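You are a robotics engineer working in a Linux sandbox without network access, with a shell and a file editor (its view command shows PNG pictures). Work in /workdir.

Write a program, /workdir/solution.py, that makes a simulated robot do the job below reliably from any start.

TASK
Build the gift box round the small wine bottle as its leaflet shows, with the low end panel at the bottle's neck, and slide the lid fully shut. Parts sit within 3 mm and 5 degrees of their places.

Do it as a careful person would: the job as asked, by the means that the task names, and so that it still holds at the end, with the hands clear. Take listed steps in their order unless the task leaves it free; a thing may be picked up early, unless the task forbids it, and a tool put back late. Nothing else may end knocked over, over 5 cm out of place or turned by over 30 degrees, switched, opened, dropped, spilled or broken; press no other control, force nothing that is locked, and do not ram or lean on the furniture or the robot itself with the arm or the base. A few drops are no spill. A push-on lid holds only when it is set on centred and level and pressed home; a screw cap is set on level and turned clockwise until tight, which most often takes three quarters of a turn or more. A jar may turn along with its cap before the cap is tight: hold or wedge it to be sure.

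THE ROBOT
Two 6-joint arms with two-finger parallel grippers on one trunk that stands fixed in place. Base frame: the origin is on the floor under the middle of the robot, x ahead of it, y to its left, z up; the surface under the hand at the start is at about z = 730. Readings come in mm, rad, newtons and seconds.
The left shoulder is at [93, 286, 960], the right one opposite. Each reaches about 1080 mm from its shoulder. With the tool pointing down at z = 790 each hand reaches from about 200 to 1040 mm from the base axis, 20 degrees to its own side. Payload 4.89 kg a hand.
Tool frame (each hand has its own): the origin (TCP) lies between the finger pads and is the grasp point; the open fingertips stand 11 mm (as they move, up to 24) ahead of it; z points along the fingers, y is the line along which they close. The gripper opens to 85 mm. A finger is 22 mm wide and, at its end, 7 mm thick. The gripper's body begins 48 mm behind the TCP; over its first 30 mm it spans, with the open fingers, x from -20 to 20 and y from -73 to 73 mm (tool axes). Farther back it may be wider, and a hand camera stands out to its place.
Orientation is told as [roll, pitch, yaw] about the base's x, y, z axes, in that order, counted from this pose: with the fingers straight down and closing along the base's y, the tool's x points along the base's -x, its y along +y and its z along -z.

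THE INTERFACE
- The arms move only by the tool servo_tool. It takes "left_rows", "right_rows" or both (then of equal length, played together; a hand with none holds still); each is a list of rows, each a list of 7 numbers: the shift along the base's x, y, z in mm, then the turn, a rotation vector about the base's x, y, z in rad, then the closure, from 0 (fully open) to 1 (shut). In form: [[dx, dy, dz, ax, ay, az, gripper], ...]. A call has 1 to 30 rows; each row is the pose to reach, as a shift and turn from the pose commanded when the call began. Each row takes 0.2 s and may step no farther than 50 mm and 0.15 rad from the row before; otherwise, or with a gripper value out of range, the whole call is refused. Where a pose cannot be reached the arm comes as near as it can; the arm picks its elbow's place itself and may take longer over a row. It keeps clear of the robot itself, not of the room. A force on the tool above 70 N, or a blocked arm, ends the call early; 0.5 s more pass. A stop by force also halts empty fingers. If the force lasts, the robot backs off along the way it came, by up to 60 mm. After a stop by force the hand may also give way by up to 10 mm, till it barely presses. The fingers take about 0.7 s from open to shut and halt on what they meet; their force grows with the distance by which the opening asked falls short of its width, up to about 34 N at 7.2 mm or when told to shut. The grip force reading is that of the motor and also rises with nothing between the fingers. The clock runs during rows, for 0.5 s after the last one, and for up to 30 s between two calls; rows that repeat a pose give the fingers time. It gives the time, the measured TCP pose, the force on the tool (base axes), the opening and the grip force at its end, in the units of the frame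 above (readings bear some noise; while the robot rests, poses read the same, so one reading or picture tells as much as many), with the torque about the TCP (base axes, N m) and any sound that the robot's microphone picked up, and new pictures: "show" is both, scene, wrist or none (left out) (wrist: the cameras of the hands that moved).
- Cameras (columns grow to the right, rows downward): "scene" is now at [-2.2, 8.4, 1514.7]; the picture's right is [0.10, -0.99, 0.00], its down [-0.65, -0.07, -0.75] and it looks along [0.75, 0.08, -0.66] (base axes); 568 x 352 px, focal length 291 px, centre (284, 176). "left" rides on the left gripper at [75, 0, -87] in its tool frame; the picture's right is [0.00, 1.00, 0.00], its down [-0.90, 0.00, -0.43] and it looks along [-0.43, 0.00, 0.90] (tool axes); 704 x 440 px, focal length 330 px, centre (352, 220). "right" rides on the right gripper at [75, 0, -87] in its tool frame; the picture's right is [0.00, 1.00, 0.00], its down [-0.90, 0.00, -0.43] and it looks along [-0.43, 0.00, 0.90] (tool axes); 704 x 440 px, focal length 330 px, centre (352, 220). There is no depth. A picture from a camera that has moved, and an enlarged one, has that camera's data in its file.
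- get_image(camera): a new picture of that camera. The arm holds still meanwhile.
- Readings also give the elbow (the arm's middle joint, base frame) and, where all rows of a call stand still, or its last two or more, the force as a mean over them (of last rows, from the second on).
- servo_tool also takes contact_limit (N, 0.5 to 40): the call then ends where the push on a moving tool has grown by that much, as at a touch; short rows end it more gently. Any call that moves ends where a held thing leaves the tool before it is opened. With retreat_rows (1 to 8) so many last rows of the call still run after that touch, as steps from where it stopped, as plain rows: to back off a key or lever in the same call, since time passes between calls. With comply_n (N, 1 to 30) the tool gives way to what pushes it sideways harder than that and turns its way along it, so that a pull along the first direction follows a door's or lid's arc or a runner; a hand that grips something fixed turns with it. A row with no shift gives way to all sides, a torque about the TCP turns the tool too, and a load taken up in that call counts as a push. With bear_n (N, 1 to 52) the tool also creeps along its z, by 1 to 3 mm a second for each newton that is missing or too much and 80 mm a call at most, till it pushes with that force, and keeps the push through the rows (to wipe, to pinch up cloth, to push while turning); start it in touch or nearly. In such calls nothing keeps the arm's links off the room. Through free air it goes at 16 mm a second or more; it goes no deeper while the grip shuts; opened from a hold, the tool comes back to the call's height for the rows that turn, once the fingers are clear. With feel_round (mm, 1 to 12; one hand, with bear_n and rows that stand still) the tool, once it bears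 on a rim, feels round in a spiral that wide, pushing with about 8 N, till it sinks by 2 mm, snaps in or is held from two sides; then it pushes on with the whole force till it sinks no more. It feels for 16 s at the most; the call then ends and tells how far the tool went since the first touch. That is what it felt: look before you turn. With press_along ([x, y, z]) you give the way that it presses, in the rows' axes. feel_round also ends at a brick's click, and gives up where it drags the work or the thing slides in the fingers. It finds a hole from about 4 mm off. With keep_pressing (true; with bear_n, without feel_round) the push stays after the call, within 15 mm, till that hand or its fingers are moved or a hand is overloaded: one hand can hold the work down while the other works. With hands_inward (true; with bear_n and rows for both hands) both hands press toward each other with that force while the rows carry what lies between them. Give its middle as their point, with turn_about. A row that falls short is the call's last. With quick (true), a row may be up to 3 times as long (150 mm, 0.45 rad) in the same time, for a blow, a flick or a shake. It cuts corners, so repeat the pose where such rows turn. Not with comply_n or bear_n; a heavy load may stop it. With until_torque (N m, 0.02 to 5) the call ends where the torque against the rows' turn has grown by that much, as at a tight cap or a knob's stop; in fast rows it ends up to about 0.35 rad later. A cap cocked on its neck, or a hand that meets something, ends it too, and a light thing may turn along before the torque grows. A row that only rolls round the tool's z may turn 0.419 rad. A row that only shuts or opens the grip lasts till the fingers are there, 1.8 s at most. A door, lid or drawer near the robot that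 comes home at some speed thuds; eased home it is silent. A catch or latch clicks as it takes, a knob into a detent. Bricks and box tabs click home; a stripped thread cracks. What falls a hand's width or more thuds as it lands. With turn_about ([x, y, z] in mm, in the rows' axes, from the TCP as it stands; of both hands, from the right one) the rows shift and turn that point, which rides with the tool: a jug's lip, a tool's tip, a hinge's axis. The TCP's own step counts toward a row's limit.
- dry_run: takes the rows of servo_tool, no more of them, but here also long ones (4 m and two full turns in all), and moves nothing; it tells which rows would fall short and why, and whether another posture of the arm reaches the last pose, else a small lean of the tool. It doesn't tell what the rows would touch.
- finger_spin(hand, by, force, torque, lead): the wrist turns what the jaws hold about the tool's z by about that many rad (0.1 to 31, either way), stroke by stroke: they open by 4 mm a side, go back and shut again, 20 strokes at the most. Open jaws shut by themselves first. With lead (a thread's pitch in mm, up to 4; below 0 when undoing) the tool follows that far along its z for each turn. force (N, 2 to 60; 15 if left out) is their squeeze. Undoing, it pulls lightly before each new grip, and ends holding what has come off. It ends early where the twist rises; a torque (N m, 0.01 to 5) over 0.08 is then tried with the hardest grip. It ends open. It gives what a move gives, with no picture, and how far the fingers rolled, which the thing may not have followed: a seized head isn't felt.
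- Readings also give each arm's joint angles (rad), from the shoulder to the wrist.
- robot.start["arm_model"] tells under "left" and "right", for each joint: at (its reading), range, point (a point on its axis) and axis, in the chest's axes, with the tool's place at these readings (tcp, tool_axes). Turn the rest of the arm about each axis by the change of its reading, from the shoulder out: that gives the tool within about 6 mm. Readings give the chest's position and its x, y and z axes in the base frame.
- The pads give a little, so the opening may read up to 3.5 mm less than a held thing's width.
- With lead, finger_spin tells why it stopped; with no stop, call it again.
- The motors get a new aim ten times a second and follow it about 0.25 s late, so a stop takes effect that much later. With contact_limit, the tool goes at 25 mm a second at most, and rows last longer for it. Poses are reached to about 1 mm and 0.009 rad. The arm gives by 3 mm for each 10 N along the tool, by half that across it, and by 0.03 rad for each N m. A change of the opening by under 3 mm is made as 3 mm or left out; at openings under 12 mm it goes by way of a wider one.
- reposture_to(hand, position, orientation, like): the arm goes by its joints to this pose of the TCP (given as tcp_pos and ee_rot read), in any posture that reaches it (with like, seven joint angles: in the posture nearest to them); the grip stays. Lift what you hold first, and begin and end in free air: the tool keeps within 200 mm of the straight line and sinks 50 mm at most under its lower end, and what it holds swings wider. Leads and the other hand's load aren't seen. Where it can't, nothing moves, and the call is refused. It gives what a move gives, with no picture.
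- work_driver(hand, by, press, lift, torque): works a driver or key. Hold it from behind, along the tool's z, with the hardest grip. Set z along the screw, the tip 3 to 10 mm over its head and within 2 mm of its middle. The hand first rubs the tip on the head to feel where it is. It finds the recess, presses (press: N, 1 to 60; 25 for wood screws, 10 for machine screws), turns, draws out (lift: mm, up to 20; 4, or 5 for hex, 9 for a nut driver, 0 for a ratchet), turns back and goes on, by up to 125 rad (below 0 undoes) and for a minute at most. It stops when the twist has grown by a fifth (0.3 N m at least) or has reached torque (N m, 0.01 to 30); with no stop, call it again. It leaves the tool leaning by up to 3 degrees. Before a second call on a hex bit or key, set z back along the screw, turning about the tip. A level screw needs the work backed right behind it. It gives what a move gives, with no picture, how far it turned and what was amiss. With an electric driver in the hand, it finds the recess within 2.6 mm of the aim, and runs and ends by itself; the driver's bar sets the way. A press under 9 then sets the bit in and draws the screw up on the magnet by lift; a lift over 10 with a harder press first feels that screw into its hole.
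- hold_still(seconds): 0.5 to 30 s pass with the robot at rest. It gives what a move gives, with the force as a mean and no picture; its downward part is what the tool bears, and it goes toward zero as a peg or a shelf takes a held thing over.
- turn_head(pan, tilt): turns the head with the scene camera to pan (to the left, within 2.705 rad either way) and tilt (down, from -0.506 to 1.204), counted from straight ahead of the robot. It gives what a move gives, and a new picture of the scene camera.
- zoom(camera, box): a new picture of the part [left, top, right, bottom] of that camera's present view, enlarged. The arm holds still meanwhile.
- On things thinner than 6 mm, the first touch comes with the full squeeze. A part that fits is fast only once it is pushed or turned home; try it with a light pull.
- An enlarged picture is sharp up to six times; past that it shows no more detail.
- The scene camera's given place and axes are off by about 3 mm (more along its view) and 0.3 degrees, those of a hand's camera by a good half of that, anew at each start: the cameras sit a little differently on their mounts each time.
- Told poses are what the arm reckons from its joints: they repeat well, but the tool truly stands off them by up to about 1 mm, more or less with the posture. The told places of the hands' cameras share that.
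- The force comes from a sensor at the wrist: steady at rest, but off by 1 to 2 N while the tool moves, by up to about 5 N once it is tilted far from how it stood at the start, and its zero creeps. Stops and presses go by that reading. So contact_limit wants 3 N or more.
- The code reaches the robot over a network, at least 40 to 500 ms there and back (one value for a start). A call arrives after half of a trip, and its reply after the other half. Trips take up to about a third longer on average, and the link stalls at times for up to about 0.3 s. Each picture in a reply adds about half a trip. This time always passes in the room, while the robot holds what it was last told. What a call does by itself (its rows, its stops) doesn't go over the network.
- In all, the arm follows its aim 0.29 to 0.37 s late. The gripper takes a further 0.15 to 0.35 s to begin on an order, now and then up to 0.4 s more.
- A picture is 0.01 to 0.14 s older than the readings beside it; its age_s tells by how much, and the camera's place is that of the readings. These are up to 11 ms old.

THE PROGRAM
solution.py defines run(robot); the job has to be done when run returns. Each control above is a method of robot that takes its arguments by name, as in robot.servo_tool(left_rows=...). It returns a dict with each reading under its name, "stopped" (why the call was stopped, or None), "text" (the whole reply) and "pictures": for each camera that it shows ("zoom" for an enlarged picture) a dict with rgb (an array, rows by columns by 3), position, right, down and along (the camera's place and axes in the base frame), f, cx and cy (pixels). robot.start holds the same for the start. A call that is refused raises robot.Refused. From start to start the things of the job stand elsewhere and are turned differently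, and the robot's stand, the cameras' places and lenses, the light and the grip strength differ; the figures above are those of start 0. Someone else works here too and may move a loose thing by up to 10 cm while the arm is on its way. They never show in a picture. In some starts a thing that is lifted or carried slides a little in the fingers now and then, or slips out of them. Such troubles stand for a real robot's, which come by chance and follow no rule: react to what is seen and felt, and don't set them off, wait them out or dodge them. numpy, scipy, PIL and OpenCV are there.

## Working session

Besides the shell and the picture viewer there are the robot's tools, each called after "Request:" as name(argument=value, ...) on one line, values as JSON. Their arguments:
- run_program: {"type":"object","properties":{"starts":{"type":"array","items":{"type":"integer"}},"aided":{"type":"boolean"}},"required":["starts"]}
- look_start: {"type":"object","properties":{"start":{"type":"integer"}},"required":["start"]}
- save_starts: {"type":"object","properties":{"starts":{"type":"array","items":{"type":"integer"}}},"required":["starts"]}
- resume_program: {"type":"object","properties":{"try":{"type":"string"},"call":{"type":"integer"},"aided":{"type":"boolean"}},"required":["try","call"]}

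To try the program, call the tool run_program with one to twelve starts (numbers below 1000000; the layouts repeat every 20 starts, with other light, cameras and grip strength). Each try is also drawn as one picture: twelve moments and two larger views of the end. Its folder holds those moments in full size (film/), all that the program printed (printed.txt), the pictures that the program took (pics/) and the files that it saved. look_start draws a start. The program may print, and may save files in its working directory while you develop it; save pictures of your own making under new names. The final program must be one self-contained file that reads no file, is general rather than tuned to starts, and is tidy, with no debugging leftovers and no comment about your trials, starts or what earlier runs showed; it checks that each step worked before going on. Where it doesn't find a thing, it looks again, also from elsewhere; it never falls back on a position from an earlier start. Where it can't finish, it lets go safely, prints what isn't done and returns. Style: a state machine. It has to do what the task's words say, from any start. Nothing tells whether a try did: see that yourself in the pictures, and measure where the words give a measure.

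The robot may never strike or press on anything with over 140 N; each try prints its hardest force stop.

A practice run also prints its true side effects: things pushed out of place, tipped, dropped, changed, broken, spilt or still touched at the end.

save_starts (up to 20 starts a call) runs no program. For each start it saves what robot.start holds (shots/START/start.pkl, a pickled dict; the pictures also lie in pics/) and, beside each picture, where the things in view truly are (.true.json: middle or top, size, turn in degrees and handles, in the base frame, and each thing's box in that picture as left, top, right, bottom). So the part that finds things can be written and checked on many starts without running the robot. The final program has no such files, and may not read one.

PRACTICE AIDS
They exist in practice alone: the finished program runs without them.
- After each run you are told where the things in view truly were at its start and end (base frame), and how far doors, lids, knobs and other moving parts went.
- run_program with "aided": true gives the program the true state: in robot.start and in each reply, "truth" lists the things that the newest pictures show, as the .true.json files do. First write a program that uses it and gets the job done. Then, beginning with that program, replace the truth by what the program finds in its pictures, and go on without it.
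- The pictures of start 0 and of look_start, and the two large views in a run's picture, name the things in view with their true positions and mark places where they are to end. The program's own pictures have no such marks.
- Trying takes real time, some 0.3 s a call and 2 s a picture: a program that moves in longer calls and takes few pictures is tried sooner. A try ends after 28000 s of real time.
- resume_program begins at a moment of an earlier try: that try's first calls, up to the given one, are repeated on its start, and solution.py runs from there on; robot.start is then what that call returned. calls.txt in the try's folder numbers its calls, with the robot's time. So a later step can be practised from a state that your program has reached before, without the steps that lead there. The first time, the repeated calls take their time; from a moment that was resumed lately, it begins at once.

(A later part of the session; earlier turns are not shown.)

```bash
cd /workdir/dev; cat src/c_vision.py src/d_arm.py
```

```text
# ---------------------------------------------------------------------------- fitting models to pictures

EDGE_CONTRAST = 0.025
GAMMA = 2.2

# For each material: the logarithms of red and of blue over green, how far they may stray,
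# and the least and greatest logarithm of green.
MATERIALS = {'teal': (-0.36, 0.03, 0.2, 3.0, 6.0), 'pine': (0.18, -0.29, 0.19, 3.3, 6.0),
             'walnut': (0.3, -0.25, 0.25, 0.0, 4.55), 'cherry': (0.5, -0.39, 0.26, 2.0, 4.9),
             'wood': (0.24, -0.27, 0.27, 0.0, 6.0), 'capsule': (1.3, 0.2, 0.8, 0.0, 5.0)}
FLOOR_TINT = np.array([1.14, 1.0, 0.765])


def likeness(colours, material):
    """For each colour, from 0 to 1, how well it suits a material."""
    red, blue, stray, darkest, brightest = MATERIALS[material]
    logs = np.log(colours + 5)
    green = logs[..., 1]
    off = np.hypot(logs[..., 0] - green - red, logs[..., 2] - green - blue)
    shade = np.minimum(green - darkest, brightest - green)
    return np.clip(np.minimum(3 * (1.15 - off / stray), 1 + 4 * shade), 0, 1)


class View:
    """A picture with its camera's pose, and the boxes of the robot that stood in it."""

    def __init__(self, picture, pose, gains, robot_solids):
        self.pose = pose
        light = (picture['rgb'] * gains).astype(np.float32) ** GAMMA
        self.image = cv2.GaussianBlur(light, (0, 0), 0.8) ** (1 / GAMMA)
        self.size = np.array(self.image.shape[1::-1])
        self.focal = picture['f']
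        self.centre = np.array([picture['cx'], picture['cy']]) - 0.5
        self.robot_solids = robot_solids

    @property
    def eye(self):
        return self.pose[:3, 3]

    def project(self, points):
        local = (points - self.eye) @ self.pose[:3, :3]
        return self.centre + self.focal * local[..., :2] / np.maximum(local[..., 2:], 1e-3)

    def on_plane(self, pixels, z):
        """Where the rays through these pixels meet the level plane at z."""
        flat = (np.asarray(pixels, float) - self.centre) / self.focal
        rays = flat @ self.pose[:3, :2].T + self.pose[:3, 2]
        return self.eye + rays * ((z - self.eye[2]) / np.minimum(rays[..., 2:], -1e-3))

    def shows(self, points, solids):
        """Which points lie in the picture and are hidden neither by the boxes nor by the robot."""
        pixels = self.project(points)
        seen = ((pixels > 4) & (pixels < self.size - 5)).all(-1)
        seen[seen] = ~hidden(self.eye, points[seen], np.concatenate([solids, self.robot_solids]))
        return seen

    def sample(self, pixels):
        pixels = pixels.astype(np.float32)
        return cv2.remap(self.image, pixels[..., 0], pixels[..., 1], cv2.INTER_LINEAR,
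                         borderMode=cv2.BORDER_REPLICATE)

    def read(self, values, points):
        """Looks up a map of the picture's size where the points appear; 0 outside it."""
        pixels = np.rint(self.project(points)).astype(int)
        inside = ((pixels >= 0) & (pixels < self.size)).all(-1)
        pixels[~inside] = 0
        return values[pixels[..., 1], pixels[..., 0]] * inside

    def edge_maps(self, blur):
        """For eight directions across an edge, how clear such an edge is near each pixel."""
        brightness = np.linalg.norm(self.image, axis=2) + 60
        down, right = np.gradient(self.image, axis=(0, 1))
        changes = [np.linalg.norm(right * np.cos(a) + down * np.sin(a), axis=2) / brightness
                   for a in np.arange(8) * np.pi / 8]
        maps = [np.clip((changes[k] - changes[k - 4] - EDGE_CONTRAST / 2) / 0.05, 0, 1) for k in range(8)]
        disc = cv2.getStructuringElement(cv2.MORPH_ELLIPSE, (2 * int(blur / 2) + 1,) * 2)
        return [cv2.GaussianBlur(cv2.dilate(merit.astype(np.float32), disc), (0, 0), blur) for merit in maps]


class Trace:
    """The edges of one body as they should appear in one view, and what the picture has there."""

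    def __init__(self, view, body, solids):
        self.view, self.body = view, body
        marks = body.shape.marks_for(placed(inverse(body.pose), view.eye))
        points = placed(body.pose, marks[:, 0])
        ahead = view.project(points + 0.5 * marks[:, 1] @ body.pose[:3, :3].T)
        pixels = view.project(points)
        keep = view.shows(points, solids)
        depth = np.linalg.norm(points - view.eye, axis=1)
        keep &= np.linalg.norm(ahead - pixels, axis=1) > 0.1 * view.focal / depth
        self.points, self.pixels = marks[keep, 0], pixels[keep]
        self.along = unit(ahead - pixels)[keep]
        self.across = self.along[:, ::-1] * (-1, 1)
        inside = view.project(points - 0.5 * marks[:, 2:].sum(1) @ body.pose[:3, :3].T) - pixels
        self.across[np.einsum('nj,nj->n', inside[keep], self.across) < 0] *= -1
        self.found = self.strength = None

    def __len__(self):
        return len(self.points)

    def contrast(self, reach):
        """Across each mark, from -reach to reach pixels: the change of light, the relative change
        of colour, and how well the colour a little farther in suits the body."""
        steps = np.arange(-reach - 1, reach + 4)
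        line = self.pixels[:, None] + steps[:, None] * self.across[:, None]
        colours = sum(self.view.sample(line + k * self.along[:, None]) for k in (-1.5, 0, 1.5)) / 3
        before, after = colours[:, :-4], colours[:, 2:-2]
        change = np.linalg.norm(after ** GAMMA - before ** GAMMA, axis=2)
        relative = np.linalg.norm(after - before, axis=2) / 2 / (np.linalg.norm(colours[:, 1:-3], axis=2) + 60)
        suits = likeness(colours, self.body.material) if self.body.material else np.ones(line.shape[:2])
        return change, relative, np.maximum(suits[:, 3:-1], suits[:, 4:]).clip(0.25)

    def match(self, reach):
        """Finds for each mark the most telling edge within reach."""
        change, relative, suits = self.contrast(reach + 1)
        before, here, after, relative = change[:, :-2], change[:, 1:-1], change[:, 2:], relative[:, 1:-1]
        steps = np.arange(-reach, reach + 1)
        peaks = ((here >= before) & (here > after) & (relative > EDGE_CONTRAST)) * suits[:, 1:-1]
        merit = peaks * np.minimum(relative, 0.15) * np.exp(-(steps / (reach + 0.5)) ** 2)
        best = (np.arange(len(self)), merit.argmax(1))
        bend = np.minimum(before[best] - 2 * here[best] + after[best], -1e-9)
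        offset = steps[best[1]] + np.clip((before[best] - after[best]) / (2 * bend), -1, 1)
        self.found = self.pixels + offset[:, None] * self.across
        self.strength = peaks[best] * np.minimum(relative[best] / 0.08, 1)

    def misses(self):
        pixels = self.view.project(placed(self.body.pose, self.points))
        return np.einsum('nj,nj->n', self.found - pixels, self.across)

    def slopes(self, freedom):
        """Pixels across each edge for each of the six motions of a freedom."""
        points = placed(self.body.pose, self.points)
        axes = self.view.pose[:3, :3]
        local = (points - self.view.eye) @ axes
        depth_part = -np.einsum('nj,nj->n', self.across, local[:, :2] / local[:, 2:])
        pull = self.view.focal / local[:, 2:] * np.column_stack([self.across, depth_part]) @ axes.T
        result = np.zeros((len(self), 6))
        for mover, sign in ((self.body, 1), (self.view, -1)):
            if mover in freedom.pivots:
                pivot = freedom.pivots[mover] @ freedom.motion
                result[:, :3] += sign * pull @ pivot[:3, :3]
                result[:, 3:] += sign * np.radians(np.cross(points - pivot[:3, 3], pull) @ pivot[:3, :3])
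        return result


class Freedom:
    """Lets bodies or cameras shift and turn together, each way by about its spread.

    The six motions are counted in the pivot's axes; without a pivot, in each mover's own.
    """

    def __init__(self, movers, spread, pivot=None):
        self.pivots = {mover: mover.pose if pivot is None else pivot for mover in movers}
        self.starts = {mover: mover.pose for mover in movers}
        self.spread = np.maximum(spread, 1e-3)
        self.value = np.zeros(6)

    @property
    def motion(self):
        return frame(self.value[:3], self.value[3:])

    def add(self, change):
        self.value = self.value + change
        for mover, pivot in self.pivots.items():
            mover.pose = pivot @ self.motion @ inverse(pivot) @ self.starts[mover]


def traces_of(views, bodies, scenery):
    solids = np.concatenate([body.solids for body in dict.fromkeys([*bodies, *scenery])])
    traces = [Trace(view, body, solids) for view in views for body in bodies]
    return [trace for trace in traces if len(trace)]


def grid(*ranges):
    """All combinations of some ranges; each is 0 or (from, to, step)."""
    axes = [np.arange(r[0], r[1] + r[2] / 2, r[2]) if r else [0.0] for r in ranges]
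    return np.array(list(itertools.product(*axes)))


def scores(traces, freedom, changes, slack):
    """How well the edges would lie on contrast after each change, give or take `slack` mm."""
    total = np.zeros(len(changes))
    for trace in traces:
        moves = changes @ trace.slopes(freedom).T
        reach = int(min(np.abs(moves).max(), 90)) + 2
        _, relative, suits = trace.contrast(reach)
        merit = suits * np.clip((relative - EDGE_CONTRAST / 2) / 0.06, 0, 1)
        blur = max(0.7, slack * trace.view.focal / np.linalg.norm(trace.body.middle - trace.view.eye))
        merit = cv2.GaussianBlur(merit, (int(6 * blur) | 1, 1), blur)
        index = np.clip(np.rint(moves).astype(int) + reach, 0, 2 * reach)
        total += merit[np.arange(len(trace)), index].sum(1)
    return total


def search(views, bodies, scenery, freedom, changes, slack=0.7):
    """Moves a freedom to the best of many trial changes, as a start for `fit`.

    Where the pictures leave a doubt, things are taken to have stayed in place.
    """
    total = scores(traces_of(views, bodies, scenery), freedom, changes, slack)
    total += 3 * np.exp(-np.sum((freedom.value + changes) ** 2, 1) / 8)
    freedom.add(changes[total.argmax()])


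def fit(views, bodies, scenery, freedoms, reaches=(6, 4, 2, 2)):
    """Moves the freedoms till the bodies' edges lie on those of the pictures.

    Blur makes a body look a little fatter or thinner all round; that much is left out.
    """
    weight = np.concatenate([1 / freedom.spread ** 2 for freedom in freedoms])
    for reach in reaches:
        traces = traces_of(views, bodies, scenery)
        for trace in traces:
            trace.match(reach)
        for _ in range(3):
            normal = np.diag(weight)
            pull = -weight * np.concatenate([freedom.value for freedom in freedoms])
            for trace in traces:
                misses = trace.misses()
                trust = trace.strength / (1 + (misses / (0.3 * reach)) ** 2)
                slopes = np.hstack([trace.slopes(freedom) for freedom in freedoms])
                weighted = slopes.T * trust - np.outer(trust @ slopes, trust) / (trust.sum() + 8)
                normal = normal + weighted @ slopes
                pull = pull + weighted @ misses
            for freedom, change in zip(freedoms, np.linalg.solve(normal, pull).reshape(-1, 6)):
                freedom.add(change)


def support(views, bodies, scenery, within=1.3):
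    """The share of the bodies' visible edges that the pictures confirm."""
    traces = traces_of(views, bodies, scenery)
    confirmed = 0
    for trace in traces:
        trace.match(2)
        confirmed += np.sum((trace.strength > 0) & (np.abs(trace.misses()) < within))
    return confirmed / max(20, sum(map(len, traces)))


# ---------------------------------------------------------------------------- the arms and cameras

FULL_OPENING = 85.0
TOOL_DOWN = np.diag([-1.0, 1.0, -1.0, 1.0])
HAND_CAMERA = frame((75, 0, -87), -25.5 * Y) @ frame(turn=90 * Z)


class Setback(Exception):
    """A step went wrong; the message tells how."""


def told_pose(picture):
    pose = from_axes(*(picture[key] for key in ('right', 'down', 'along', 'position')))
    pose[:3, :3] = Rotation.from_matrix(pose[:3, :3]).as_matrix()
    return pose


def fingertip(opening):
    """How far ahead of the TCP the fingertips stand; they swing on links of 57 mm."""
    return 24 - 57.15 + np.sqrt(57.15 ** 2 - (opening / 2 - 6.2) ** 2)


@functools.lru_cache(None)
def finger_solids(opening):
    tip, inner = fingertip(opening), opening / 2
    spans = []
    for s in (-1, 1):
        spans += [(-11, 11, s * inner, s * (inner + 7), tip - 38, tip),
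                  (-7.5, 7.5, s * (inner + 7), s * (inner + 14), tip - 42, tip - 7)]
    return boxes(*spans)


@functools.lru_cache(None)
def palm_solids(opening):
    """Finger links, gripper body, camera and the box opposite the camera, in the tool frame."""
    tip, inner = fingertip(opening), opening / 2
    swing = 0.57 - np.arcsin((inner - 6.2) / 57.15)
    links = [((inner + 12, tip - 38), (inner + 27, tip - 57), 28), ((inner + 8, tip - 43), (13, -84), 39),
             ((inner + 23, tip - 52), (31 + 33 * np.cos(swing), -95 + 32 * np.sin(swing)), 28)]
    group = [boxes((-20, 20, -30, 30, -80, -48), (-20, 20, -64, 64, -96, -64), (-38, 38, -40, 40, -200, -76),
                   (62, 100, -16, 16, -122, -81), (-57, -30, -25, 25, -130, -78))]
    for s, (start, end, width) in itertools.product((-1, 1), links):
        group.append(beam((0, s * start[0], start[1]), (0, s * end[0], end[1]), X, width, 13))
    return np.concatenate(group)


@dataclass
class Posture:
    """How much reach an arm has left, how far its wrist is spun, and the beams along its links."""
    spare_reach: float
    spin: float
    beams: list

    def links(self):
        return np.concatenate([beam(start, end, across, size, size) for start, end, across, size in self.beams])


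class Arm:
    """One arm: its kinematics, its latest readings, what it holds and the rows that move it."""

    def __init__(self, robot, name):
        self.robot, self.name = robot, name
        self.side = 1 if name == 'left' else -1
        model = robot.start['arm_model'][name]
        points, axes = np.array(model['point']), np.array(model['axis'])
        self.base = points[0] + robot.start['chest position']
        self.upper = np.linalg.norm(cross(points[3] - points[1], axes[1]))
        self.fore = np.linalg.norm(cross(points[4] - points[3], axes[1]))
        self.offset = (points[5] - points[0]) @ axes[1]
        self.wrist = abs((points[6] - points[5]) @ axes[5])
        self.hand = abs((np.array(model['tcp']) - points[5]) @ axes[6])
        self.spin_limit = np.degrees(model['range'][6][1]) - 5
        self.load = self.hold = None
        self.bias, self.sightings = np.zeros(3), 0
        self.read(robot.start)
        self.sight(robot.start['pictures'][name])
        self.aim, self.checks = self.pose, 3
        self.asked = FULL_OPENING if self.opening > 80 else 0.0

    def read(self, reply):
        turn = Rotation.from_euler('xyz', reply[self.name + '_ee_rot']).as_rotvec(degrees=True)
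        self.reading = frame(reply[self.name + '_tcp_pos'], turn) @ TOOL_DOWN
        self.opening = float(np.clip(reply[self.name + '_opening'], 0, FULL_OPENING))
        self.believe(shifted(self.reading, self.bias))

    def sight(self, picture):
        """Takes the tool's pose from that of its camera, which is steadier than the readings."""
        self.believe(told_pose(picture) @ inverse(HAND_CAMERA))
        self.sightings += 1
        self.bias = self.bias + (self.pose[:3, 3] - self.reading[:3, 3] - self.bias) / self.sightings

    def believe(self, pose):
        self.pose = pose
        if self.load:
            self.load.pose = pose @ self.hold

    def carry(self, part):
        """From now on the part rides with the tool as it stands; None for an empty hand."""
        self.load = part
        self.hold = inverse(self.pose) @ part.pose if part else None

    def check_aim(self):
        """In free air the tool stands at its aim, give or take; the mean of such checks tells the aim."""
        self.checks += 1
        self.aim = blend(self.aim, self.pose, 1 / self.checks)

    def upward_force(self):
        reply = self.robot.hold_still(seconds=0.8)
        return reply[self.name + '_ft_force'][2]

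    def posture(self, pose):
        """The elbow-up posture for a tool pose; None if it is out of reach or near a lock."""
        tool = pose[:3, 2]
        centre = pose[:3, 3] - self.hand * tool
        out = (centre - self.base)[:2]
        if np.linalg.norm(out) < 300:
            return None
        bearing = np.arctan2(out[1], out[0]) - np.arcsin(self.offset / np.linalg.norm(out))
        ahead = np.cos(bearing) * X + np.sin(bearing) * Y
        aside = cross(Z, ahead)
        link = cross(tool, aside)
        if np.linalg.norm(link) < 0.35:
            return None
        link = unit(link)
        knuckle = centre - self.wrist * link
        root = knuckle - self.offset * aside
        reach = np.linalg.norm(root - self.base)
        spare = self.upper + self.fore - reach
        spin = np.degrees(np.arctan2(cross(link, pose[:3, 0]) @ tool, -link @ pose[:3, 0]))
        if spare < 6 or abs(spin) > self.spin_limit:
            return None
        line = (root - self.base) / reach
        foot = (reach ** 2 + self.upper ** 2 - self.fore ** 2) / (2 * reach)
        elbow = self.base + foot * line + np.sqrt(self.upper ** 2 - foot ** 2) * cross(line, aside)
        inward = np.sign(self.offset) * aside
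        return Posture(spare, spin, [
            (centre - 60 * tool, centre + 60 * tool, link, 84), (knuckle - 60 * link, centre, aside, 84),
            (root - 60 * inward, knuckle, link, 84), (elbow, root, aside, 90),
            (elbow - 45 * inward, elbow + 205 * inward, line, 120),
            (self.base + 138 * inward, elbow + 138 * inward, aside, 130)])

    @property
    def solids(self):
        """The boxes of the arm and hand as they stand."""
        hand = np.concatenate([finger_solids(round(self.opening)), palm_solids(round(self.opening))])
        posture = self.posture(self.pose)
        return np.concatenate([placed_boxes(self.pose, hand)] + ([posture.links] if posture else []))

    def follow(self, poses, **options):
        """Runs through poses, one for each row; tells why it stopped, if it did.

        Rows count from the aim: the pose last asked for, which the tool only comes near to.
        After a stop the aim is known only roughly.
        """
        closure = 1 - self.asked / FULL_OPENING
        for first in range(0, len(poses), 29):
            chunk = poses[first:first + 29]
            rows = [[*(pose[:3, 3] - self.aim[:3, 3]), *np.radians(turn_between(self.aim, pose)), closure]
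                    for pose in chunk + chunk[-1:]]
            reply = self.robot.servo_tool(**{self.name + '_rows': np.array(rows).tolist()}, show='none', **options)
            self.read(reply)
            stopped = reply['stopped'] or (None if is_near(self.pose, chunk[-1], 10, 5) else 'the arm fell short')
            if stopped:
                self.aim, self.checks = self.pose, 0
                return stopped
            self.aim = chunk[-1]
        if not options and np.linalg.norm(rows[-1][:3]) > 20:
            self.check_aim()
        return None

    def line(self, goal, step=30.0, **options):
        return self.follow(between(self.aim, goal, step), **options)

    def feel_down(self):
        """Presses the load down lightly and feels round in a spiral till it sinks."""
        self.follow([self.aim] * 2, bear_n=6, feel_round=3, press_along=[0, 0, -1])
        self.aim, self.checks = self.pose, 0

    def set_opening(self, opening):
        self.asked = float(np.clip(opening, 0, FULL_OPENING))
        self.follow([self.aim] * 2)


def between(start, end, step=30.0, extra_turns=0):
    """Poses on a straight line, at most `step` mm and 7 degrees apart; the last is the end."""
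    turned = sum(apart(blend(start, end, k / 4, extra_turns), blend(start, end, (k + 1) / 4, extra_turns))[1]
                 for k in range(4))
    count = int(max(apart(start, end)[0] / step, turned / min(7.0, step)) - 0.01) + 1
    return [blend(start, end, k / count, extra_turns) for k in range(1, count + 1)]


class Cameras:
    """Takes pictures and corrects their told poses by what calibration has found."""

    def __init__(self, robot, arms):
        self.robot, self.arms = robot, arms
        names = ['scene'] + [arm.name for arm in arms]
        self.mounts = {name: np.eye(4) for name in names}
        self.gains = {name: np.ones(3) for name in names}
        self.overview = self.view('scene', robot.start['pictures']['scene'])

    def view(self, name, picture):
        robot_solids = grown(np.concatenate([arm.solids for arm in self.arms]), 2.0)
        return View(picture, told_pose(picture) @ self.mounts[name], self.gains[name], robot_solids)

    def balance(self, name, views, floor):
        """Takes the colour cast out of a camera's pictures, by the pine of the floor in the first."""
        points = placed(floor.pose, list(itertools.product(range(-40, 41, 10), range(-50, 41, 10), (0,))))
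        colour = np.median(views[0].sample(views[0].project(points)[None])[0], 0)
        gains = np.clip(FLOOR_TINT * colour[1] / colour, 0.85, 1.18)
        self.gains[name] = self.gains[name] * gains
        for view in views:
            view.image *= gains

    def hand(self, arm):
        picture = self.robot.get_image(camera=arm.name)['pictures'][arm.name]
        arm.sight(picture)
        return self.view(arm.name, picture)

    def turn_head(self, pan, tilt):
        self.overview = self.view('scene', self.robot.turn_head(pan=pan, tilt=tilt)['pictures']['scene'])

    def scene(self, points):
        """The part of the head's view that shows these points, enlarged."""
        size = self.overview.size
        pixels = self.overview.project(points)
        low, high = pixels.min(0) - 4, pixels.max(0) + 4
        extent = size * np.clip(np.max((high - low) / size), 1 / 6, 1)
        corner = np.clip((low + high - extent) / 2, 0, size - extent)
        box = [int(value) for value in (*corner, *(corner + extent))]
        return self.view('scene', self.robot.zoom(camera='scene', box=box)['pictures']['zoom'])
```

```bash
cd /workdir/dev; cat src/e_bench.py
```

```text
# ---------------------------------------------------------------------------- what stands on the table

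SEEN = 0.5


def find_kit(view):
    """The kit's rough pose, from the teal of its board as seen from above; None if it isn't seen."""
    cell, half = 5.0, 100
    xs, ys = np.arange(-200, 1800, cell), np.arange(-1200, 1200, cell)
    ground = np.stack([*np.meshgrid(xs, ys), np.full((len(ys), len(xs)), TABLE_HEIGHT + BOARD_TOP - TABLE_TOP)], -1)
    teal = view.read(likeness(view.image, 'teal'), ground).astype(np.float32)
    offsets = np.stack(np.meshgrid(*[np.arange(-half, half + 1) * cell] * 2), -1)

    def covered(group, margin=0):
        return (np.abs(offsets[:, :, None] - group[:, 3, :2]) < group[:, 4, :2] + margin).all(-1).any(-1)

    laid_out = np.concatenate([FLOOR.solids, RACKS.solids])
    bare = covered(BOARD.solids) & ~covered(laid_out)
    pattern = (2.0 * bare - covered(BOARD.solids, 50)).astype(np.float32)
    best = (0.45 * bare.sum(), None)
    for yaw in np.arange(-180, 180, 2.0):
        turned = cv2.warpAffine(pattern, cv2.getRotationMatrix2D((half, half), -yaw, 1), pattern.shape)
        _, score, _, (i, j) = cv2.minMaxLoc(cv2.matchTemplate(teal, turned, cv2.TM_CCORR))
        if score > best[0]:
            best = (score, level(xs[i + half], ys[j + half], TABLE_HEIGHT - TABLE_TOP, yaw))
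    return best[1]


def laid(shape, up):
    """The pose of a shape that rests on z = 0 with one of its own axes pointing up."""
    axis = np.cross(up, Z) if abs(up[2]) < 1 else X
    pose = frame(turn=angle_between(up, Z) * axis)
    return shifted(pose, -placed(pose, shape.corners)[:, 2].min() * Z)


class Bench:
    """The believed poses of the kit's fixtures and parts, and the ways to measure them."""

    def __init__(self, kit):
        self.board, self.racks, self.floor = Body(BOARD, kit), Body(RACKS, kit), Body(FLOOR, kit)
        self.parts = [Part(kind, kit @ home) for kind, home in RACKED]
        self.missing = [Part(BOTTLE, kit @ frame((80, -390, BOARD_TOP))), Part(FOOT_CRADLE, kit @ frame((0, 300, 0)))]
        self.doubted = []

    @property
    def bodies(self):
        return [self.board, self.racks, self.floor, *self.parts]

    @property
    def box(self):
        return [self.floor] + [part for part in self.parts if part.step is not None]

    def obstacles(self, *without):
        group = [body.solids for body in self.bodies if body not in without]
        group += [placed_boxes(level(*part.middle[:2], TABLE_HEIGHT), boxes((-130, 130, -130, 130, 0, 210)))
                  for part in self.missing if part.kind is BOTTLE]
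        return np.concatenate(group + [placed_boxes(self.board.pose, TABLE_AND_LEAFLETS)])

    def seat(self, step, short=0.0):
        """The pose of a step's part in the box, or `short` mm before it gets there."""
        return shifted(self.floor.pose @ STEPS[step][1], short * self.way_out(step))

    def way_out(self, step):
        return self.floor.pose[:3, :3] @ STEPS[step][0].way_out

    def shortfall(self, part, step):
        """How far a part still is from its seat, along its way in."""
        return (part.middle - placed(self.seat(step), part.shape.middle)) @ self.way_out(step)

    def is_engaged(self, part, step):
        """Whether a part sits in the box on the way to its seat."""
        short = self.shortfall(part, step)
        return short < part.kind.entries[0] - 2 and is_near(part.pose, self.seat(step, short), 4, 5)

    def place_box(self, x, y, yaw):
        self.floor.pose = level(x, y, self.board.pose[2, 3], yaw)
        for part in self.box[1:]:
            part.pose = self.seat(part.step)

    def next_step(self):
        return min(set(range(len(STEPS) + 1)) - {part.step for part in self.parts})

    def lose(self, part):
        """Notes that a part is no longer where it was believed to be."""
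        self.parts.remove(part)
        self.missing.append(part)

    def ground(self, points):
        """The height of the table, board, rack or floor under each point."""
        heights = np.full(len(points), self.board.pose[2, 3] + TABLE_TOP)
        for box in np.concatenate([self.board.solids, self.racks.solids, self.floor.solids]):
            over = (np.abs((points - box[3]) @ box[:2].T) < box[4, :2]).all(1)
            heights[over] = np.maximum(heights[over], box[3, 2] + box[4, 2])
        return heights

    def support(self, views, *bodies):
        return support(views, bodies, self.bodies)

    def measure_kit(self, views, reach, camera_spread=None):
        """Fits the whole kit as it was laid out, and with it the cameras' common error."""
        kit = Freedom(self.bodies, (20, 20, 0, 0, 0, 3), self.board.pose)
        features = [self.board, self.racks, self.floor, *(p for p in self.parts if p.kind is LID)]
        span, turn = (-reach, reach, reach / 8), (-reach / 8, reach / 8, reach / 32)
        search(views[:1], features, self.bodies, kit, grid(span, span, 0, 0, 0, turn), reach / 12)
        fit(views[:1], features, self.bodies, [kit], (4, 3))
        if camera_spread:
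            camera = Freedom(views, camera_spread)
            fit(views, [self.floor], self.bodies, [kit, camera], (14, 10, 7, 5, 3))
            fit(views, features, self.bodies, [kit, camera], (3, 2, 2))
            return camera.motion
        return None

    def measure_head(self, views):
        """The error of the head's camera, once the kit's pose is known."""
        camera = Freedom(views, (3, 3, 5, 0.3, 0.3, 0.3))
        span = (-0.9, 0.9, 0.06)
        search(views, self.bodies, self.bodies, camera, grid(0, 0, 0, span, span, 0), 1.5)
        fit(views, self.bodies, self.bodies, [camera], (5, 4, 3, 2, 2))
        return camera.motion

    def tell_apart(self, views, part):
        """Turns a part to one of its lookalikes, if the pictures confirm that one better."""
        poses = [part.pose @ level(0, 0, 0, yaw) for yaw in (0, *part.kind.lookalikes)]
        merits = []
        for part.pose in poses:
            merits.append(self.support(views, part) + 0.04 * (not merits))
        part.pose = poses[np.argmax(merits)]

    def measure_loose(self, views, part, reach=10.0):
        """Fits a part that lies or stands near where it is believed to be; gives its support."""
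        spread = (8, 8, 0.3, 0.7, 0.7, 8)
        freedom = Freedom([part], spread, level(*part.middle))
        for share in (1, 0.3):
            span, turn = (-reach * share, reach * share, reach * share / 8), (-9 * share, 9 * share, 1.5 * share)
            search(views, [part], self.bodies, freedom, grid(span, span, 0, 0, 0, turn), reach * share / 10)
        fit(views, [part], self.bodies, [freedom], (4, 3, 2, 2))
        self.tell_apart(views, part)
        return self.support(views, part)

    def measure_box(self, views):
        """Fits the floor, which lies loose on the board, with all that is built on it."""
        self.place_box(*self.floor.pose[:2, 3], heading(self.floor.pose[:3, 0]))
        features = [body for body in self.box if body.shape is not BOTTLE.shape]
        box = Freedom(self.box, (4, 4, 0.5, 0.1, 0.1, 2), self.floor.pose)
        for reach, step in ((24, 2), (4, 0.5)):
            span, turn = (-reach, reach, step), (-reach / 4, reach / 4, step / 2)
            search(views, features, self.bodies, box, grid(span, span, 0, 0, 0, turn), step / 2)
        others = [Freedom([view], (0.8, 0.8, 0.8, 0.03, 0.03, 0.05)) for view in views[1:]]
        fit(views, features, self.bodies, [box, *others], (4, 3, 2))
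        return self.support(views, *features)

    def measure_held(self, views, arm):
        """Fits a held part, which can slide and turn between the pads; gives its support."""
        part, expected, pads = arm.load, arm.load.pose, arm.pose @ frame(10 * Z)
        slip = Freedom([part], (8, 0.7, 8, 0.7, 8, 0.7), pads)
        for reach in (14, 5, 2):
            span = (-reach, reach, reach / 8)
            search(views, [part], self.bodies, slip, grid(span, 0, span, 0, span, 0), reach / 10)
        fit(views, [part], self.bodies, [slip], (4, 3, 2, 2))
        if is_near(expected, part.pose, 2.2, 1.5):
            part.pose = expected
            fit(views, [part], self.bodies, [Freedom([part], (0.35, 0.5, 0.35, 0.4, 0.3, 0.4), pads)], (4, 3, 2, 2))
        arm.carry(part)
        return self.support(views, part)

    def measure_freely(self, views, part, spread):
        """Fits a part that may have shifted and tilted any way, by about `spread` mm and degrees."""
        freedom = Freedom([part], [spread] * 6, level(*part.middle))
        span = (-2 * spread, 2 * spread, spread / 4)
        for ranges in ((span, span, span, 0, 0, 0), (0, 0, 0, span, span, span)):
            search(views, [part], self.bodies, freedom, grid(*ranges), max(0.7, spread / 4))
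        fit(views, [part], self.bodies, [freedom], (6, 4, 3, 2, 2))
        return self.support(views, part)

    def measure_seated(self, views, part):
        """Fits a part that has been let go at its seat; gives its support."""
        along, up, lean = part.kind.play
        pivot = level(*part.pose[:3, 3], heading(self.floor.pose[:3, 0]))
        freedom = Freedom([part], (0.4, along, up, lean, lean, 1), pivot)
        tilts = (-3 * lean, 3 * lean, lean / 6)
        for ranges in ((0, (-3 * along, 3 * along, 0.6), (-up, 3 * up, 0.6), 0, 0, 0), (0, 0, 0, tilts, tilts, 0)):
            search(views, [part], self.bodies, freedom, grid(*ranges))
        fit(views, [part], self.bodies, [freedom], (4, 3, 2, 2))
        self.tell_apart(views, part)
        return self.support(views, part)

    def is_in_sight(self, views, part):
        return sum(map(len, traces_of(views, [part], self.bodies))) > 50

    def seating(self, views, part):
        """Where the pictures show a built part, with their support, and whether that is at its seat."""
        seat, middle = part.pose, part.middle
        confirmed = self.measure_seated(views, part)
        found, sits = part.pose, np.linalg.norm(part.middle - middle) < 2.4 and apart(seat, part.pose)[1] < 3
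        part.pose = seat
        return found, confirmed, sits and confirmed > SEEN

    def guesses(self, view, kind, count):
        """The resting poses of a kind of part that best suit one picture's colours and edges."""
        colour = likeness(view.image, kind.material)
        pixels = np.argwhere(colour > 0.5)[:, ::-1]
        scale = view.focal / np.linalg.norm(view.on_plane(view.centre, self.board.pose[2, 3]) - view.eye)
        pixels = pixels[np.unique(pixels // max(1.0, 3 * scale), axis=0, return_index=True)[1]]
        maps = np.stack(view.edge_maps(max(1.0, 1.5 * scale)))
        found = []
        for up in kind.ups:
            rest = laid(kind.shape, up)
            anchor = placed(rest, kind.spots[0])
            places = self.places(view, pixels, anchor[2])
            for yaw in range(0, 360 // (len(kind.twins) if up[2] else 1), 5) if len(places) else ():
                pose = frame(turn=yaw * Z) @ shifted(rest, -anchor)
                spots = view.read(colour, places[:, None] + placed(pose, kind.spots)).mean(1)
                for group in clusters(np.nonzero(spots > 0.55)[0], places):
                    merit = spots[group] / 2 + outline_merit(view, maps, kind.shape, pose, places[group])
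                    found.append((merit.max(), shifted(pose, places[group[merit.argmax()]])))
        found.sort(key=lambda item: -item[0])
        chosen = []
        for _, pose in found:
            if len(chosen) < count and not any(is_near(pose, other, 8, 15) for other in chosen):
                chosen.append(pose)
        return chosen

    def places(self, view, pixels, height):
        """Where pixels would be if they showed something this high above its ground, in the open."""
        places = []
        for ground in self.board.pose[2, 3] + np.array([TABLE_TOP, BOARD_TOP, -1, 0, 11]):
            points = view.on_plane(pixels, ground + height)
            local = placed(inverse(self.board.pose), points)
            on_table = (np.abs(local[:, 0] + 25) < 215) & (np.abs(local[:, 1]) < 720)
            places.append(points[on_table & (np.abs(self.ground(points) - ground) < 0.9)])
        places = np.concatenate(places)
        known = grown(np.concatenate([part.solids for part in self.parts]), 2.0)
        return places[view.shows(places, known)]

    def locate(self, views, lost):
        """Searches pictures of one place for a lost part; gives its least support in them, and the find.

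        It may still be where it was. Two pictures also tell a part that rests askew on something.
        """
        if not views:
            return 0.0, None
        obstacles = np.concatenate([body.solids for body in self.bodies])
        finds = [(0.0, Part(lost.kind, lost.pose))]
        self.measure_loose(views, finds[0][1], 4.0)
        for view in views:
            for pose in self.guesses(view, lost.kind, 6):
                resting = Part(lost.kind, pose)
                self.measure_loose([view], resting, 4.0)
                options = [(0.03, resting)]
                if len(views) > 1:
                    options.append((0.12, Part(lost.kind, resting.pose)))
                    self.measure_loose(views, resting, 4.0)
                    self.measure_freely(views, options[1][1], 6.0)
                finds += [(doubt, part) for doubt, part in options if clearance(part.solids, obstacles) > -4]
        rated = [(min(self.support([view], part) for view in views) - doubt, part) for doubt, part in finds]
        return max(rated, key=lambda find: find[0])


def clusters(indices, places):
    """Splits indices into groups whose places lie in the same square of 100 mm."""
    squares = places[indices, :2] // 100 @ (1, 1000)
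    return [indices[squares == square] for square in np.unique(squares)]


def outline_merit(view, maps, shape, pose, places):
    """How clearly a shape's edges show, for a pose shifted to each of some neighbouring places."""
    middle = places.mean(0)
    marks = shape.marks_for(placed(inverse(pose), view.eye - middle))
    marks = marks[::len(marks) // 60 + 1]
    points = placed(pose, marks[:, 0])
    along = view.project(middle + points + marks[:, 1] @ pose[:3, :3].T) - view.project(middle + points)
    directions = np.rint(np.arctan2(along[:, 0], -along[:, 1]) * 8 / np.pi).astype(int) % 8
    pixels = np.clip(np.rint(view.project(places[:, None] + points)).astype(int), 0, view.size - 1)
    return maps[directions, pixels[..., 1], pixels[..., 0]].mean(1)
```

```bash
cd /workdir/dev; cat src/f_planner.py; cat logged.py
```

```text
# ---------------------------------------------------------------------------- planning grasps and ways

STAND_OFF = 65.0
HOVER_GAP = 22.0
WAY_GAP = 12.0
EASY_GAP = 4.0
TOUCH_GAP = 0.8


@dataclass(eq=False)
class Grasp:
    """A tool pose in the part's frame, the width between the pads, and how poor a hold it is."""
    pose: np.ndarray
    width: float
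    cost: float


@dataclass
class Plan:
    """How an arm takes a part, which counts as turned about its z by `twin`."""
    cost: float
    part: Part
    arm: Arm
    grasp: Grasp = None
    twin: float = 0.0
    opening: float = FULL_OPENING
    direct: bool = True


@functools.lru_cache(None)
def grasps_of(kind):
    """All the ways to hold a part at its sites with enough of the pads on it."""
    grasps = []
    for rank, (axis, span) in enumerate(kind.sites):
        box = boxes(span)[0]
        middle, half, closing = box[3], box[4], np.eye(3)[axis]
        width = 2 * half[axis]
        steps = [np.arange(0.5 - h, h) if k != axis else [0.0] for k, h in enumerate(half)]
        face = np.array(list(itertools.product(*steps)))
        for angle, bite in itertools.product(np.arange(0, 360, 7.5), (12, 9, 6, 3, 2)):
            ahead = placed(frame(turn=angle * closing), np.roll(closing, 1))
            across = np.cross(closing, ahead)
            area = np.sum((np.abs(face @ across) < 11) & (face @ ahead < bite))
            tcp = middle + (bite - fingertip(width)) * ahead
            cost = 0.7 * rank + 7 * (1 - area / min(len(face), 500)) + abs(bite - 9) / 20
            for sign in (1, -1) if area >= 90 else ():
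                grasps.append(Grasp(from_axes(sign * across, sign * closing, ahead, tcp), width, cost))
    return [grasp for grasp in grasps if clearance(
        placed_boxes(grasp.pose, palm_solids(round(grasp.width))), kind.shape.solids) > 1]


def lean_cost(pose):
    lean = np.degrees(np.arccos(np.clip(-pose[2, 2], -1, 1)))
    return lean / 20 + (lean / 45) ** 2 if lean < 70 else np.inf


def hand_solids(opening):
    return np.concatenate([finger_solids(round(opening)), grown(palm_solids(round(opening)), 2.0)])


class Planner:
    """Chooses grasps, viewpoints and ways that the arms can reach without touching anything."""

    def __init__(self, bench, arms):
        self.bench, self.arms = bench, arms

    @property
    def empty_arms(self):
        return [arm for arm in self.arms if not arm.load]

    def gap(self, arm, pose, opening, obstacles, load=None):
        """The room left round an arm at a tool pose; minus infinity where it can't get."""
        posture = arm.posture(pose)
        if posture is None:
            return -np.inf
        hand = hand_solids(opening) if load is None else np.concatenate([hand_solids(opening), load])
        return clearance(np.concatenate([placed_boxes(pose, hand), grown(posture.links, 10.0)]), obstacles)

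    def rate(self, arm, grasp, poses, obstacles):
        """The cost of working at these tool poses, and how wide the fingers can open at the first."""
        postures = [arm.posture(pose) for pose in poses]
        if None in postures or (shut := min(self.gap(arm, p, grasp.width, obstacles) for p in poses)) < TOUCH_GAP:
            return np.inf, None
        spare, spin = min(p.spare_reach for p in postures), max(abs(p.spin) for p in postures)
        cost = max(0, 45 - spare) / 12 + max(0, spin - 100) / 40 + max(0, -arm.side * poses[0][1, 3]) / 150
        options = [(np.inf, None)]
        for wider, penalty in ((20, 0), (10, 0.7)):
            opening = min(FULL_OPENING, grasp.width + wider)
            gap = min(shut, *(self.gap(arm, pose, opening, obstacles) for pose in poses[:2]))
            if gap >= TOUCH_GAP:
                options.append((cost + penalty + 0.7 * max(0, EASY_GAP - gap), opening))
        return min(options)

    def rate_pick(self, arm, grasp, pose, obstacles):
        tool = pose @ grasp.pose
        return self.rate(arm, grasp, [tool, backed(tool, STAND_OFF), shifted(tool, 30 * Z)], obstacles)

    def rate_place(self, arm, grasp, step, obstacles):
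        entry = STEPS[step][0].entries[0]
        tools = [self.bench.seat(step, short) @ grasp.pose for short in (0, entry / 2, entry + HOVER_GAP)]
        return self.rate(arm, grasp, [tools[0], backed(tools[0], 25), *tools[1:]], obstacles)

    def can_place(self, arm, step):
        """Whether an arm can seat its load as it now lies in the fingers."""
        held = Grasp(inverse(arm.hold), arm.opening, 0.0)
        return self.rate_place(arm, held, step, grown(self.bench.obstacles(arm.load), -1.0))[0] < np.inf

    def picks(self, part, seat=None):
        """The ways to take a part as (least cost, twin, grasp), the most promising first."""
        options = []
        for twin in part.kind.twins:
            pose = part.pose @ level(0, 0, 0, twin)
            for grasp in grasps_of(part.kind):
                cost = grasp.cost + lean_cost(pose @ grasp.pose)
                options.append((cost if seat is None else cost + lean_cost(seat @ grasp.pose), twin, grasp))
        return sorted((option for option in options if option[0] < np.inf), key=lambda option: option[0])

    def plan(self, part, step):
        """The best way for one hand to bring a part to its seat; None if there is none."""
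        obstacles, best = self.bench.obstacles(part), None
        for least, twin, grasp in self.picks(part, self.bench.seat(step)):
            if best and least > best.cost - 0.3:
                break
            for arm in self.empty_arms:
                cost, opening = self.rate_pick(arm, grasp, part.pose @ level(0, 0, 0, twin), obstacles)
                if cost < np.inf:
                    cost += least + self.rate_place(arm, grasp, step, obstacles)[0]
                if cost < (best.cost if best else np.inf):
                    best = Plan(cost, part, arm, grasp, twin, opening)
        return best

    def plan_fetch(self, part, step):
        """A way to take a part so that the other hand can take it over; None if there is none."""
        obstacles, tried = self.bench.obstacles(part), []
        for least, twin, grasp in self.picks(part) if self.empty_arms == self.arms else ():
            for arm in self.arms:
                if any(arm is other and is_near(grasp.pose, pose, 10, 20) for other, pose in tried):
                    continue
                cost, opening = self.rate_pick(arm, grasp, part.pose @ level(0, 0, 0, twin), obstacles)
                if cost < 4:
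                    tried.append((arm, grasp.pose))
                    if self.plan_meeting(part, step, arm, grasp.pose, grasp.width):
                        return Plan(least + cost, part, arm, grasp, twin, opening, direct=False)
        return None

    def plan_meeting(self, part, step, giver, held, width):
        """Where a hand, at pose `held` in the part's frame, offers the part, and how the other takes it."""
        taker = next(arm for arm in self.arms if arm is not giver)
        obstacles, seat = self.bench.obstacles(part), self.bench.seat(step)
        giving = placed_boxes(held, np.concatenate([hand_solids(width), hand_solids(min(FULL_OPENING, width + 14))]))
        options = [(grasp.cost + lean_cost(seat @ grasp.pose), grasp) for grasp in grasps_of(part.kind)]
        for cost, grasp in sorted(options, key=lambda option: option[0]):
            wide = min(FULL_OPENING, grasp.width + 20)
            if cost == np.inf or angle_between(held[:3, 2], grasp.pose[:3, 2]) < 55 or min(
                    clearance(placed_boxes(grasp.pose, hand_solids(w)), giving) for w in (wide, grasp.width)) < 2.5:
                continue
            if self.rate_place(taker, grasp, step, obstacles)[0] == np.inf:
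                continue
            for pose in self.meeting_poses(part, giver, held, grasp.pose):
                tools = [(giver, pose @ held), (taker, pose @ grasp.pose)]
                gaps = [self.gap(arm, backed(tool, back), FULL_OPENING, obstacles)
                        for arm, tool in tools for back in (0, STAND_OFF)]
                if min(gaps) > 20 and clearance(placed_boxes(pose, part.shape.solids), obstacles) > 25 and \
                        clearance(*(arm.posture(tool).links for arm, tool in tools)) > 50:
                    return pose @ held, Plan(cost, part, taker, grasp, 0, wide)
        return None

    def meeting_poses(self, part, giver, held, taken):
        """Poses of a part over the board's front in which each hand comes from its own side."""
        down, across = unit(held[:3, 2] + taken[:3, 2]), unit(held[:3, 2] - taken[:3, 2])
        own = from_axes(across, down, np.cross(across, down), part.shape.middle)
        for height, tip, yaw in itertools.product((110, 160), (0, 25), (0, 30, -30)):
            place = (min(self.bench.board.pose[0, 3] - 130, 640), 0, self.bench.board.pose[2, 3] + height)
            upright = from_axes(-giver.side * Y, -Z, giver.side * X, (0, 0, 0))
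            yield level(*place, yaw) @ frame(turn=-tip * Y) @ upright @ inverse(own)

    def free_place(self, arm):
        """A tool pose that has the load, turned as it is, just above bare board or table."""
        obstacles, load = self.surroundings(arm)
        part = arm.load
        foot = np.append(part.middle[:2], part.corners[:, 2].min())
        spots = placed(self.bench.board.pose, list(itertools.product(range(-160, 121, 35), range(-520, 521, 40), (0,))))
        spots[:, 2] = self.bench.ground(spots)
        for spot in sorted(spots, key=lambda spot: np.linalg.norm(spot - foot)):
            pose = shifted(arm.pose, spot + 16 * Z - foot)
            room = clearance(placed_boxes(pose, load), np.concatenate([b.solids for b in self.bench.bodies[1:] if b is not part]))
            if room > 30 and self.gap(arm, pose, arm.opening, obstacles, load) > WAY_GAP and self.way(arm, pose):
                return pose
        return None

    def surroundings(self, arm):
        """What an arm has to keep clear of as things stand, and its load in the tool's frame."""
        others = [grown(other.solids, 0.0 if other.load or arm.load else 25.0) for other in self.arms if other is not arm]
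        load = placed_boxes(arm.hold, arm.load.shape.solids) if arm.load else None
        return np.concatenate([self.bench.obstacles(arm.load), *others]), load

    def way(self, arm, goal):
        """Rows to a tool pose: straight, or else up, across and down. None if no way is free."""
        obstacles, load = self.surroundings(arm)

        def gap(pose):
            return self.gap(arm, pose, arm.opening, obstacles, load)

        def is_free(poses, margin):
            return all(gap(pose) >= margin for pose in poses[::-1])

        def pulled(pose, by):
            return shifted(pose, by * unit((arm.base - pose[:3, 3]) * (1, 1, 0)))

        @functools.lru_cache(None)
        def vias(end, height):
            pose = (arm.pose, goal)[end]
            places = [pulled(shifted(pose, (height - pose[2, 3]) * Z), by) for by in (0, 40, 90, 160)]
            return [via for via in places if gap(via) >= WAY_GAP and is_free(between(pose, via, 15.0), margins[end])]

        margins = [min(WAY_GAP, gap(pose) - 1) for pose in (arm.pose, goal)]
        if margins[1] < -1:
            return None
        straight = between(arm.pose, goal, 20.0)
        if is_free(straight, WAY_GAP if len(straight) > 2 else min(margins)):
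            return between(arm.pose, goal)
        top = max(arm.pose[2, 3], goal[2, 3])
        for bow, turns, rise in itertools.product((0, 130), (0, 1, -1), (0, 30, 60, 100, 150, 220, -40)):
            for first, last in itertools.product(vias(0, top + rise)[:2], vias(1, top + rise)[:2]):
                across = between(first, last, 25.0, turns)
                across = [pulled(pose, bow * np.sin(np.pi * (k + 1) / len(across))) for k, pose in enumerate(across)]
                if is_free(across, WAY_GAP):
                    across = [row for a, b in zip([first] + across, across) for row in between(a, b, 40.0)]
                    return between(arm.pose, first) + across + between(last, goal)
        return None

    def viewpoints(self, arm, target, distance, yaws=(0, 45, -45, 90, -90), leans=(0, 15, 30, 45), tilts=(0,)):
        """Tool poses from which a hand looks at a point, the steepest first.

        The hand tilts towards its camera, is turned by a yaw from the arm's own direction,
        and leans back towards its shoulder.
        """
        outward = unit((target - arm.base) * (1, 1, 0))
        in_tool = placed(HAND_CAMERA, distance * unit((0, -0.15, 1)))
        obstacles, _ = self.surroundings(arm)
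        for lean, tilt, yaw in itertools.product(leans, tilts, yaws):
            turn = frame(turn=lean * np.cross(outward, Z)) @ level(0, 0, 0, heading(outward) + yaw)
            turn = turn @ frame(turn=-tilt * Y) @ TOOL_DOWN
            pose = shifted(turn, target - placed(turn, in_tool))
            if self.gap(arm, pose, FULL_OPENING, obstacles) > 20:
                yield pose

    def clearest_viewpoints(self, arm, points, distance, first_eye=None):
        """Viewpoints that show most of some points, best first: steep ones, or across a first line of sight."""
        target, scenery = points.mean(0), np.concatenate([body.solids for body in self.bench.bodies])

        def merit(pose):
            eye = placed(pose, HAND_CAMERA[:3, 3])
            sight = unit(eye - target)
            spread = 1 if first_eye is None else min(0.7, np.linalg.norm(cross(sight, unit(first_eye - target))))
            return np.mean(~hidden(eye, points, scenery)) * (1 + sight[2]) * spread

        poses = self.viewpoints(arm, target, distance, range(-100, 101, 25), (0, 20, 40), (-25, 0))
        return sorted(poses, key=merit, reverse=True)
"""dev only: logs states and measurements, saves overlays and checkpoints"""
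import sys,pickle,time,os,copy; sys.path.insert(0,'/workdir/dev')
import core
from dbg import *
np.set_printoptions(precision=1,suppress=True,linewidth=200)
LOG=[];N=[0];JOB=[None]
def log(*a):
    with open('log.txt','a') as f: print(*a,file=f)
class Tap:
    def __init__(s,r): s.r=r;s.start=r.start;s.Refused=r.Refused;s.n=0;s.t=0;s.truth=None
    def __getattr__(s,k):
        f=getattr(s.r,k)
        def g(**kw):
            out=f(**kw);s.n+=1;s.t=out.get('t',s.t)
            if out.get('truth'): s.truth=out['truth']
            if out.get('stopped') or 'heard' in out['text'] or 'out of reach' in out['text']:
                log('   !',s.n,str(out.get('stopped'))[:120],[l[:80] for l in out['text'].split('\n') if 'heard' in l or 'reach' in l])
            if k=='hold_still': log('     w',*[(out[a+'_ft_force'][2],out.get(a+'_mean force',[0,0,'-'])[2]) for a in ('left','right')])
            if 'contact_limit' in kw:
                a='left' if 'left_rows' in kw else 'right';log('     f',np.array(out[a+'_tcp_pos']),np.array(out[a+'_ft_force']),np.array(out[a+'_wrist_torque'])*100)
            return out
        return g
def keep(tag,views,bodies,bench):
    N[0]+=1
    ims=[]
    for v in views:
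        c=around(v,bodies[:1],25);sc=min(3,max(1,420/max(c[2]-c[0],c[3]-c[1],1)))
        ims.append(overlay(v,bodies,bench.bodies,sc,c,1.5))
    try: sheet(ims,f'm{N[0]:03d}_{tag}.jpg',sum(i.shape[1]+4 for i in ims))
    except Exception as e: log('sheet',e)
def dump(tag,views,args,bench):
    vs=[]
    for v in views:
        w=copy.copy(v);w.image=cv2.imencode('.png',np.clip(v.image+.5,0,255).astype(np.uint8))[1];vs.append(w)
    B=[(b.kind.name if hasattr(b,'kind') else None,b.pose,getattr(b,'step',None)) for b in bench.bodies]
    pickle.dump((vs,B,args),open(f'm{N[0]+1:03d}_{tag}.pkl','wb'))
def wrap(name,pick):
    f=getattr(Bench,name)
    def g(self,views,*a,**k):
        if getattr(self,'quiet',0): return f(self,views,*a,**k)
        body=pick(self,*a);before=body.pose;mid=body.middle
        if name=='measure_seated' and JOB[0].plan and body is not JOB[0].plan.part:
            r=f(self,views,*a,**k);d=body.middle-mid;t=turn_between(before,body.pose)
            if np.linalg.norm(d)>1.3 or np.linalg.norm(t)>1.6 or r<.6:
                dump('old',views,(self.bodies.index(body),None),self);keep('old',views,[body],self);log('  ',N[0],'old',body.step,'d',d,t,round(r,2))
            return r
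        dump(name[8:],views,(self.bodies.index(body) if body in self.bodies else None,a[0].pose if name=='measure_held' else None),self) if name!='measure_box' else None
        t=time.time();r=f(self,views,*a,**k)
        sup=[round(float(self.support([v],body)),2) for v in views]
        if name!='measure_box': keep(name[8:],views,[body]+[b for b in self.box if b is not body],self)
        log('  ',N[0],name[8:],'d',body.middle-mid,turn_between(before,body.pose),'sup',sup,round(r,2) if np.isscalar(r) else vec(r)*[1,1,1,10,10,10] if r is not None else '','at',body.middle,f'{time.time()-t:.1f}s')
        return r
    setattr(Bench,name,g)
for n,p in (('measure_kit',lambda s,*a:s.floor),('measure_head',lambda s,*a:s.floor),('measure_box',lambda s:s.floor),('measure_loose',lambda s,p,*a:p),('measure_seated',lambda s,p:p),('measure_freely',lambda s,p,*a:p),('measure_held',lambda s,a:a.load)): wrap(n,p)
_loc=Bench.locate
def locate(self,views,lost,*a):
    kind=lost.kind;dump('locate',views,(kind.name,lost.pose),self)
    self.quiet=1;t=time.time();res=_loc(self,views,lost,*a);r=res[::-1];self.quiet=0
    if r[0]: keep('locate',views,[r[0]],self)
    else: N[0]+=1
    log('  ',N[0],'locate',len(views),kind.name,r[0] and f'{r[0].middle} {r[0].pose[:3,2]} {heading(r[0].pose[:3,0]):.0f}',round(r[1],2),f'{time.time()-t:.1f}s');return res
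Bench.locate=locate
_fo=Arm.follow
def follow(self,poses,**o):
    before=self.aim;r=_fo(self,poses,**o)
    if not r: log('      e',self.name[0],int(apart(before,self.aim)[0]),'slow' if o else 'fast',np.round(self.pose[:3,3]-self.aim[:3,3],2).tolist(),np.round(turn_between(self.aim,self.pose),2).tolist())
    return r
Arm.follow=follow
_si=Arm.sight
def sight(self,p):
    _si(self,p);log('      b',self.name[0],np.round(self.bias,2).tolist(),int(heading(self.pose[:3,0])),np.round(self.pose[:3,3]-getattr(self,'aim',self.pose)[:3,3],2).tolist(),np.round(turn_between(getattr(self,'aim',self.pose),self.pose),2).tolist())
Arm.sight=sight
STATES='survey calibrate choose search approach grip lift offer take_over carry align insert release inspect recover finish review find_grooves give_up lay_nose'.split()
KINDS={k.name:k for k,_ in STEPS}
def save(job,n):
    b,c=job.bench,job.cameras;o=copy.copy(c.overview);o.image=None
    pickle.dump(dict(board=b.board.pose,floor=b.floor.pose,parts=[(p.kind.name,p.pose,p.step) for p in b.parts],missing=[(p.kind.name,p.pose) for p in b.missing],doubted=[b.parts.index(p) for p in b.doubted],
        mounts=c.mounts,gains=c.gains,overview=o,arms=[(a.bias,a.asked,a.aim) for a in job.arms]),open(f'cp{n}.pkl','wb'))
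def restore(robot,path):
    d=pickle.load(open(path,'rb'))
    run=os.path.dirname(path);st=pickle.load(open(run+'/start.pkl','rb'));now=robot.start
    tap=Tap(robot);tap.start=st;job=Job(tap);tap.start={**st,**{k:v for k,v in now.items() if k!='pictures'}}
    b=job.bench=Bench(d['board']);b.floor.pose=d['floor'];b.parts=[];job.planner=Planner(b,job.arms)
    for n,p,s in d['parts']: q=Part(KINDS[n],p);q.step=s;b.parts.append(q)
    b.missing=[Part(KINDS[n],x) for n,x in d['missing']];b.doubted=[b.parts[i] for i in d.get('doubted',[])];c=job.cameras
    c.mounts,c.gains,c.overview=d['mounts'],d['gains'],d['overview']
    for a,(bias,asked,*aim) in zip(job.arms,d['arms']): a.bias=bias;a.sightings=10;a.asked=asked;a.read(tap.start);a.aim=aim[0] if aim else a.pose
    job.survey=job.choose;job.calibrated=True;tap.n=int(path.split('/cp')[1][:-4])
    pickle.dump(st,open('start.pkl','wb'))
    return tap,job
def run(robot,stop=None,cp=None):
    if cp: tap,job=restore(robot,cp)
    else:
        tap=Tap(robot);job=Job(tap);pickle.dump(dict(robot.start),open('start.pkl','wb'))
    t0=time.time();JOB[0]=job
    def w(n):
        f=getattr(job,n)
        def g():
            if stop and stop(job,n): return None
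            log(f'{n} step {job.step} call {tap.n} t {tap.t:.0f} real {time.time()-t0:.0f}')
            if n=='choose': save(job,tap.n)
            try: r=f()
            except Setback as e: log('  SETBACK',e);raise
            if n=='choose' and r and r.__name__=='approach' and job.plan.grasp:
                p=job.plan;log('   plan',p.part.kind.name,p.arm.name,'cost',round(p.cost,1),p.grasp.pose[:3,3],p.grasp.pose[:3,2],'w',p.grasp.width,p.opening,p.direct)
            if n=='insert': log('   short',round(job.short,1))
            if n=='grip': log('   opening',job.plan.arm.opening)
            if n=='inspect': pass
            return r
        g.__name__=n;setattr(job,n,g)
    for n in STATES:
        if hasattr(job,n): w(n)
    job.run();print('setbacks',job.setbacks,'real',round(time.time()-t0))
```

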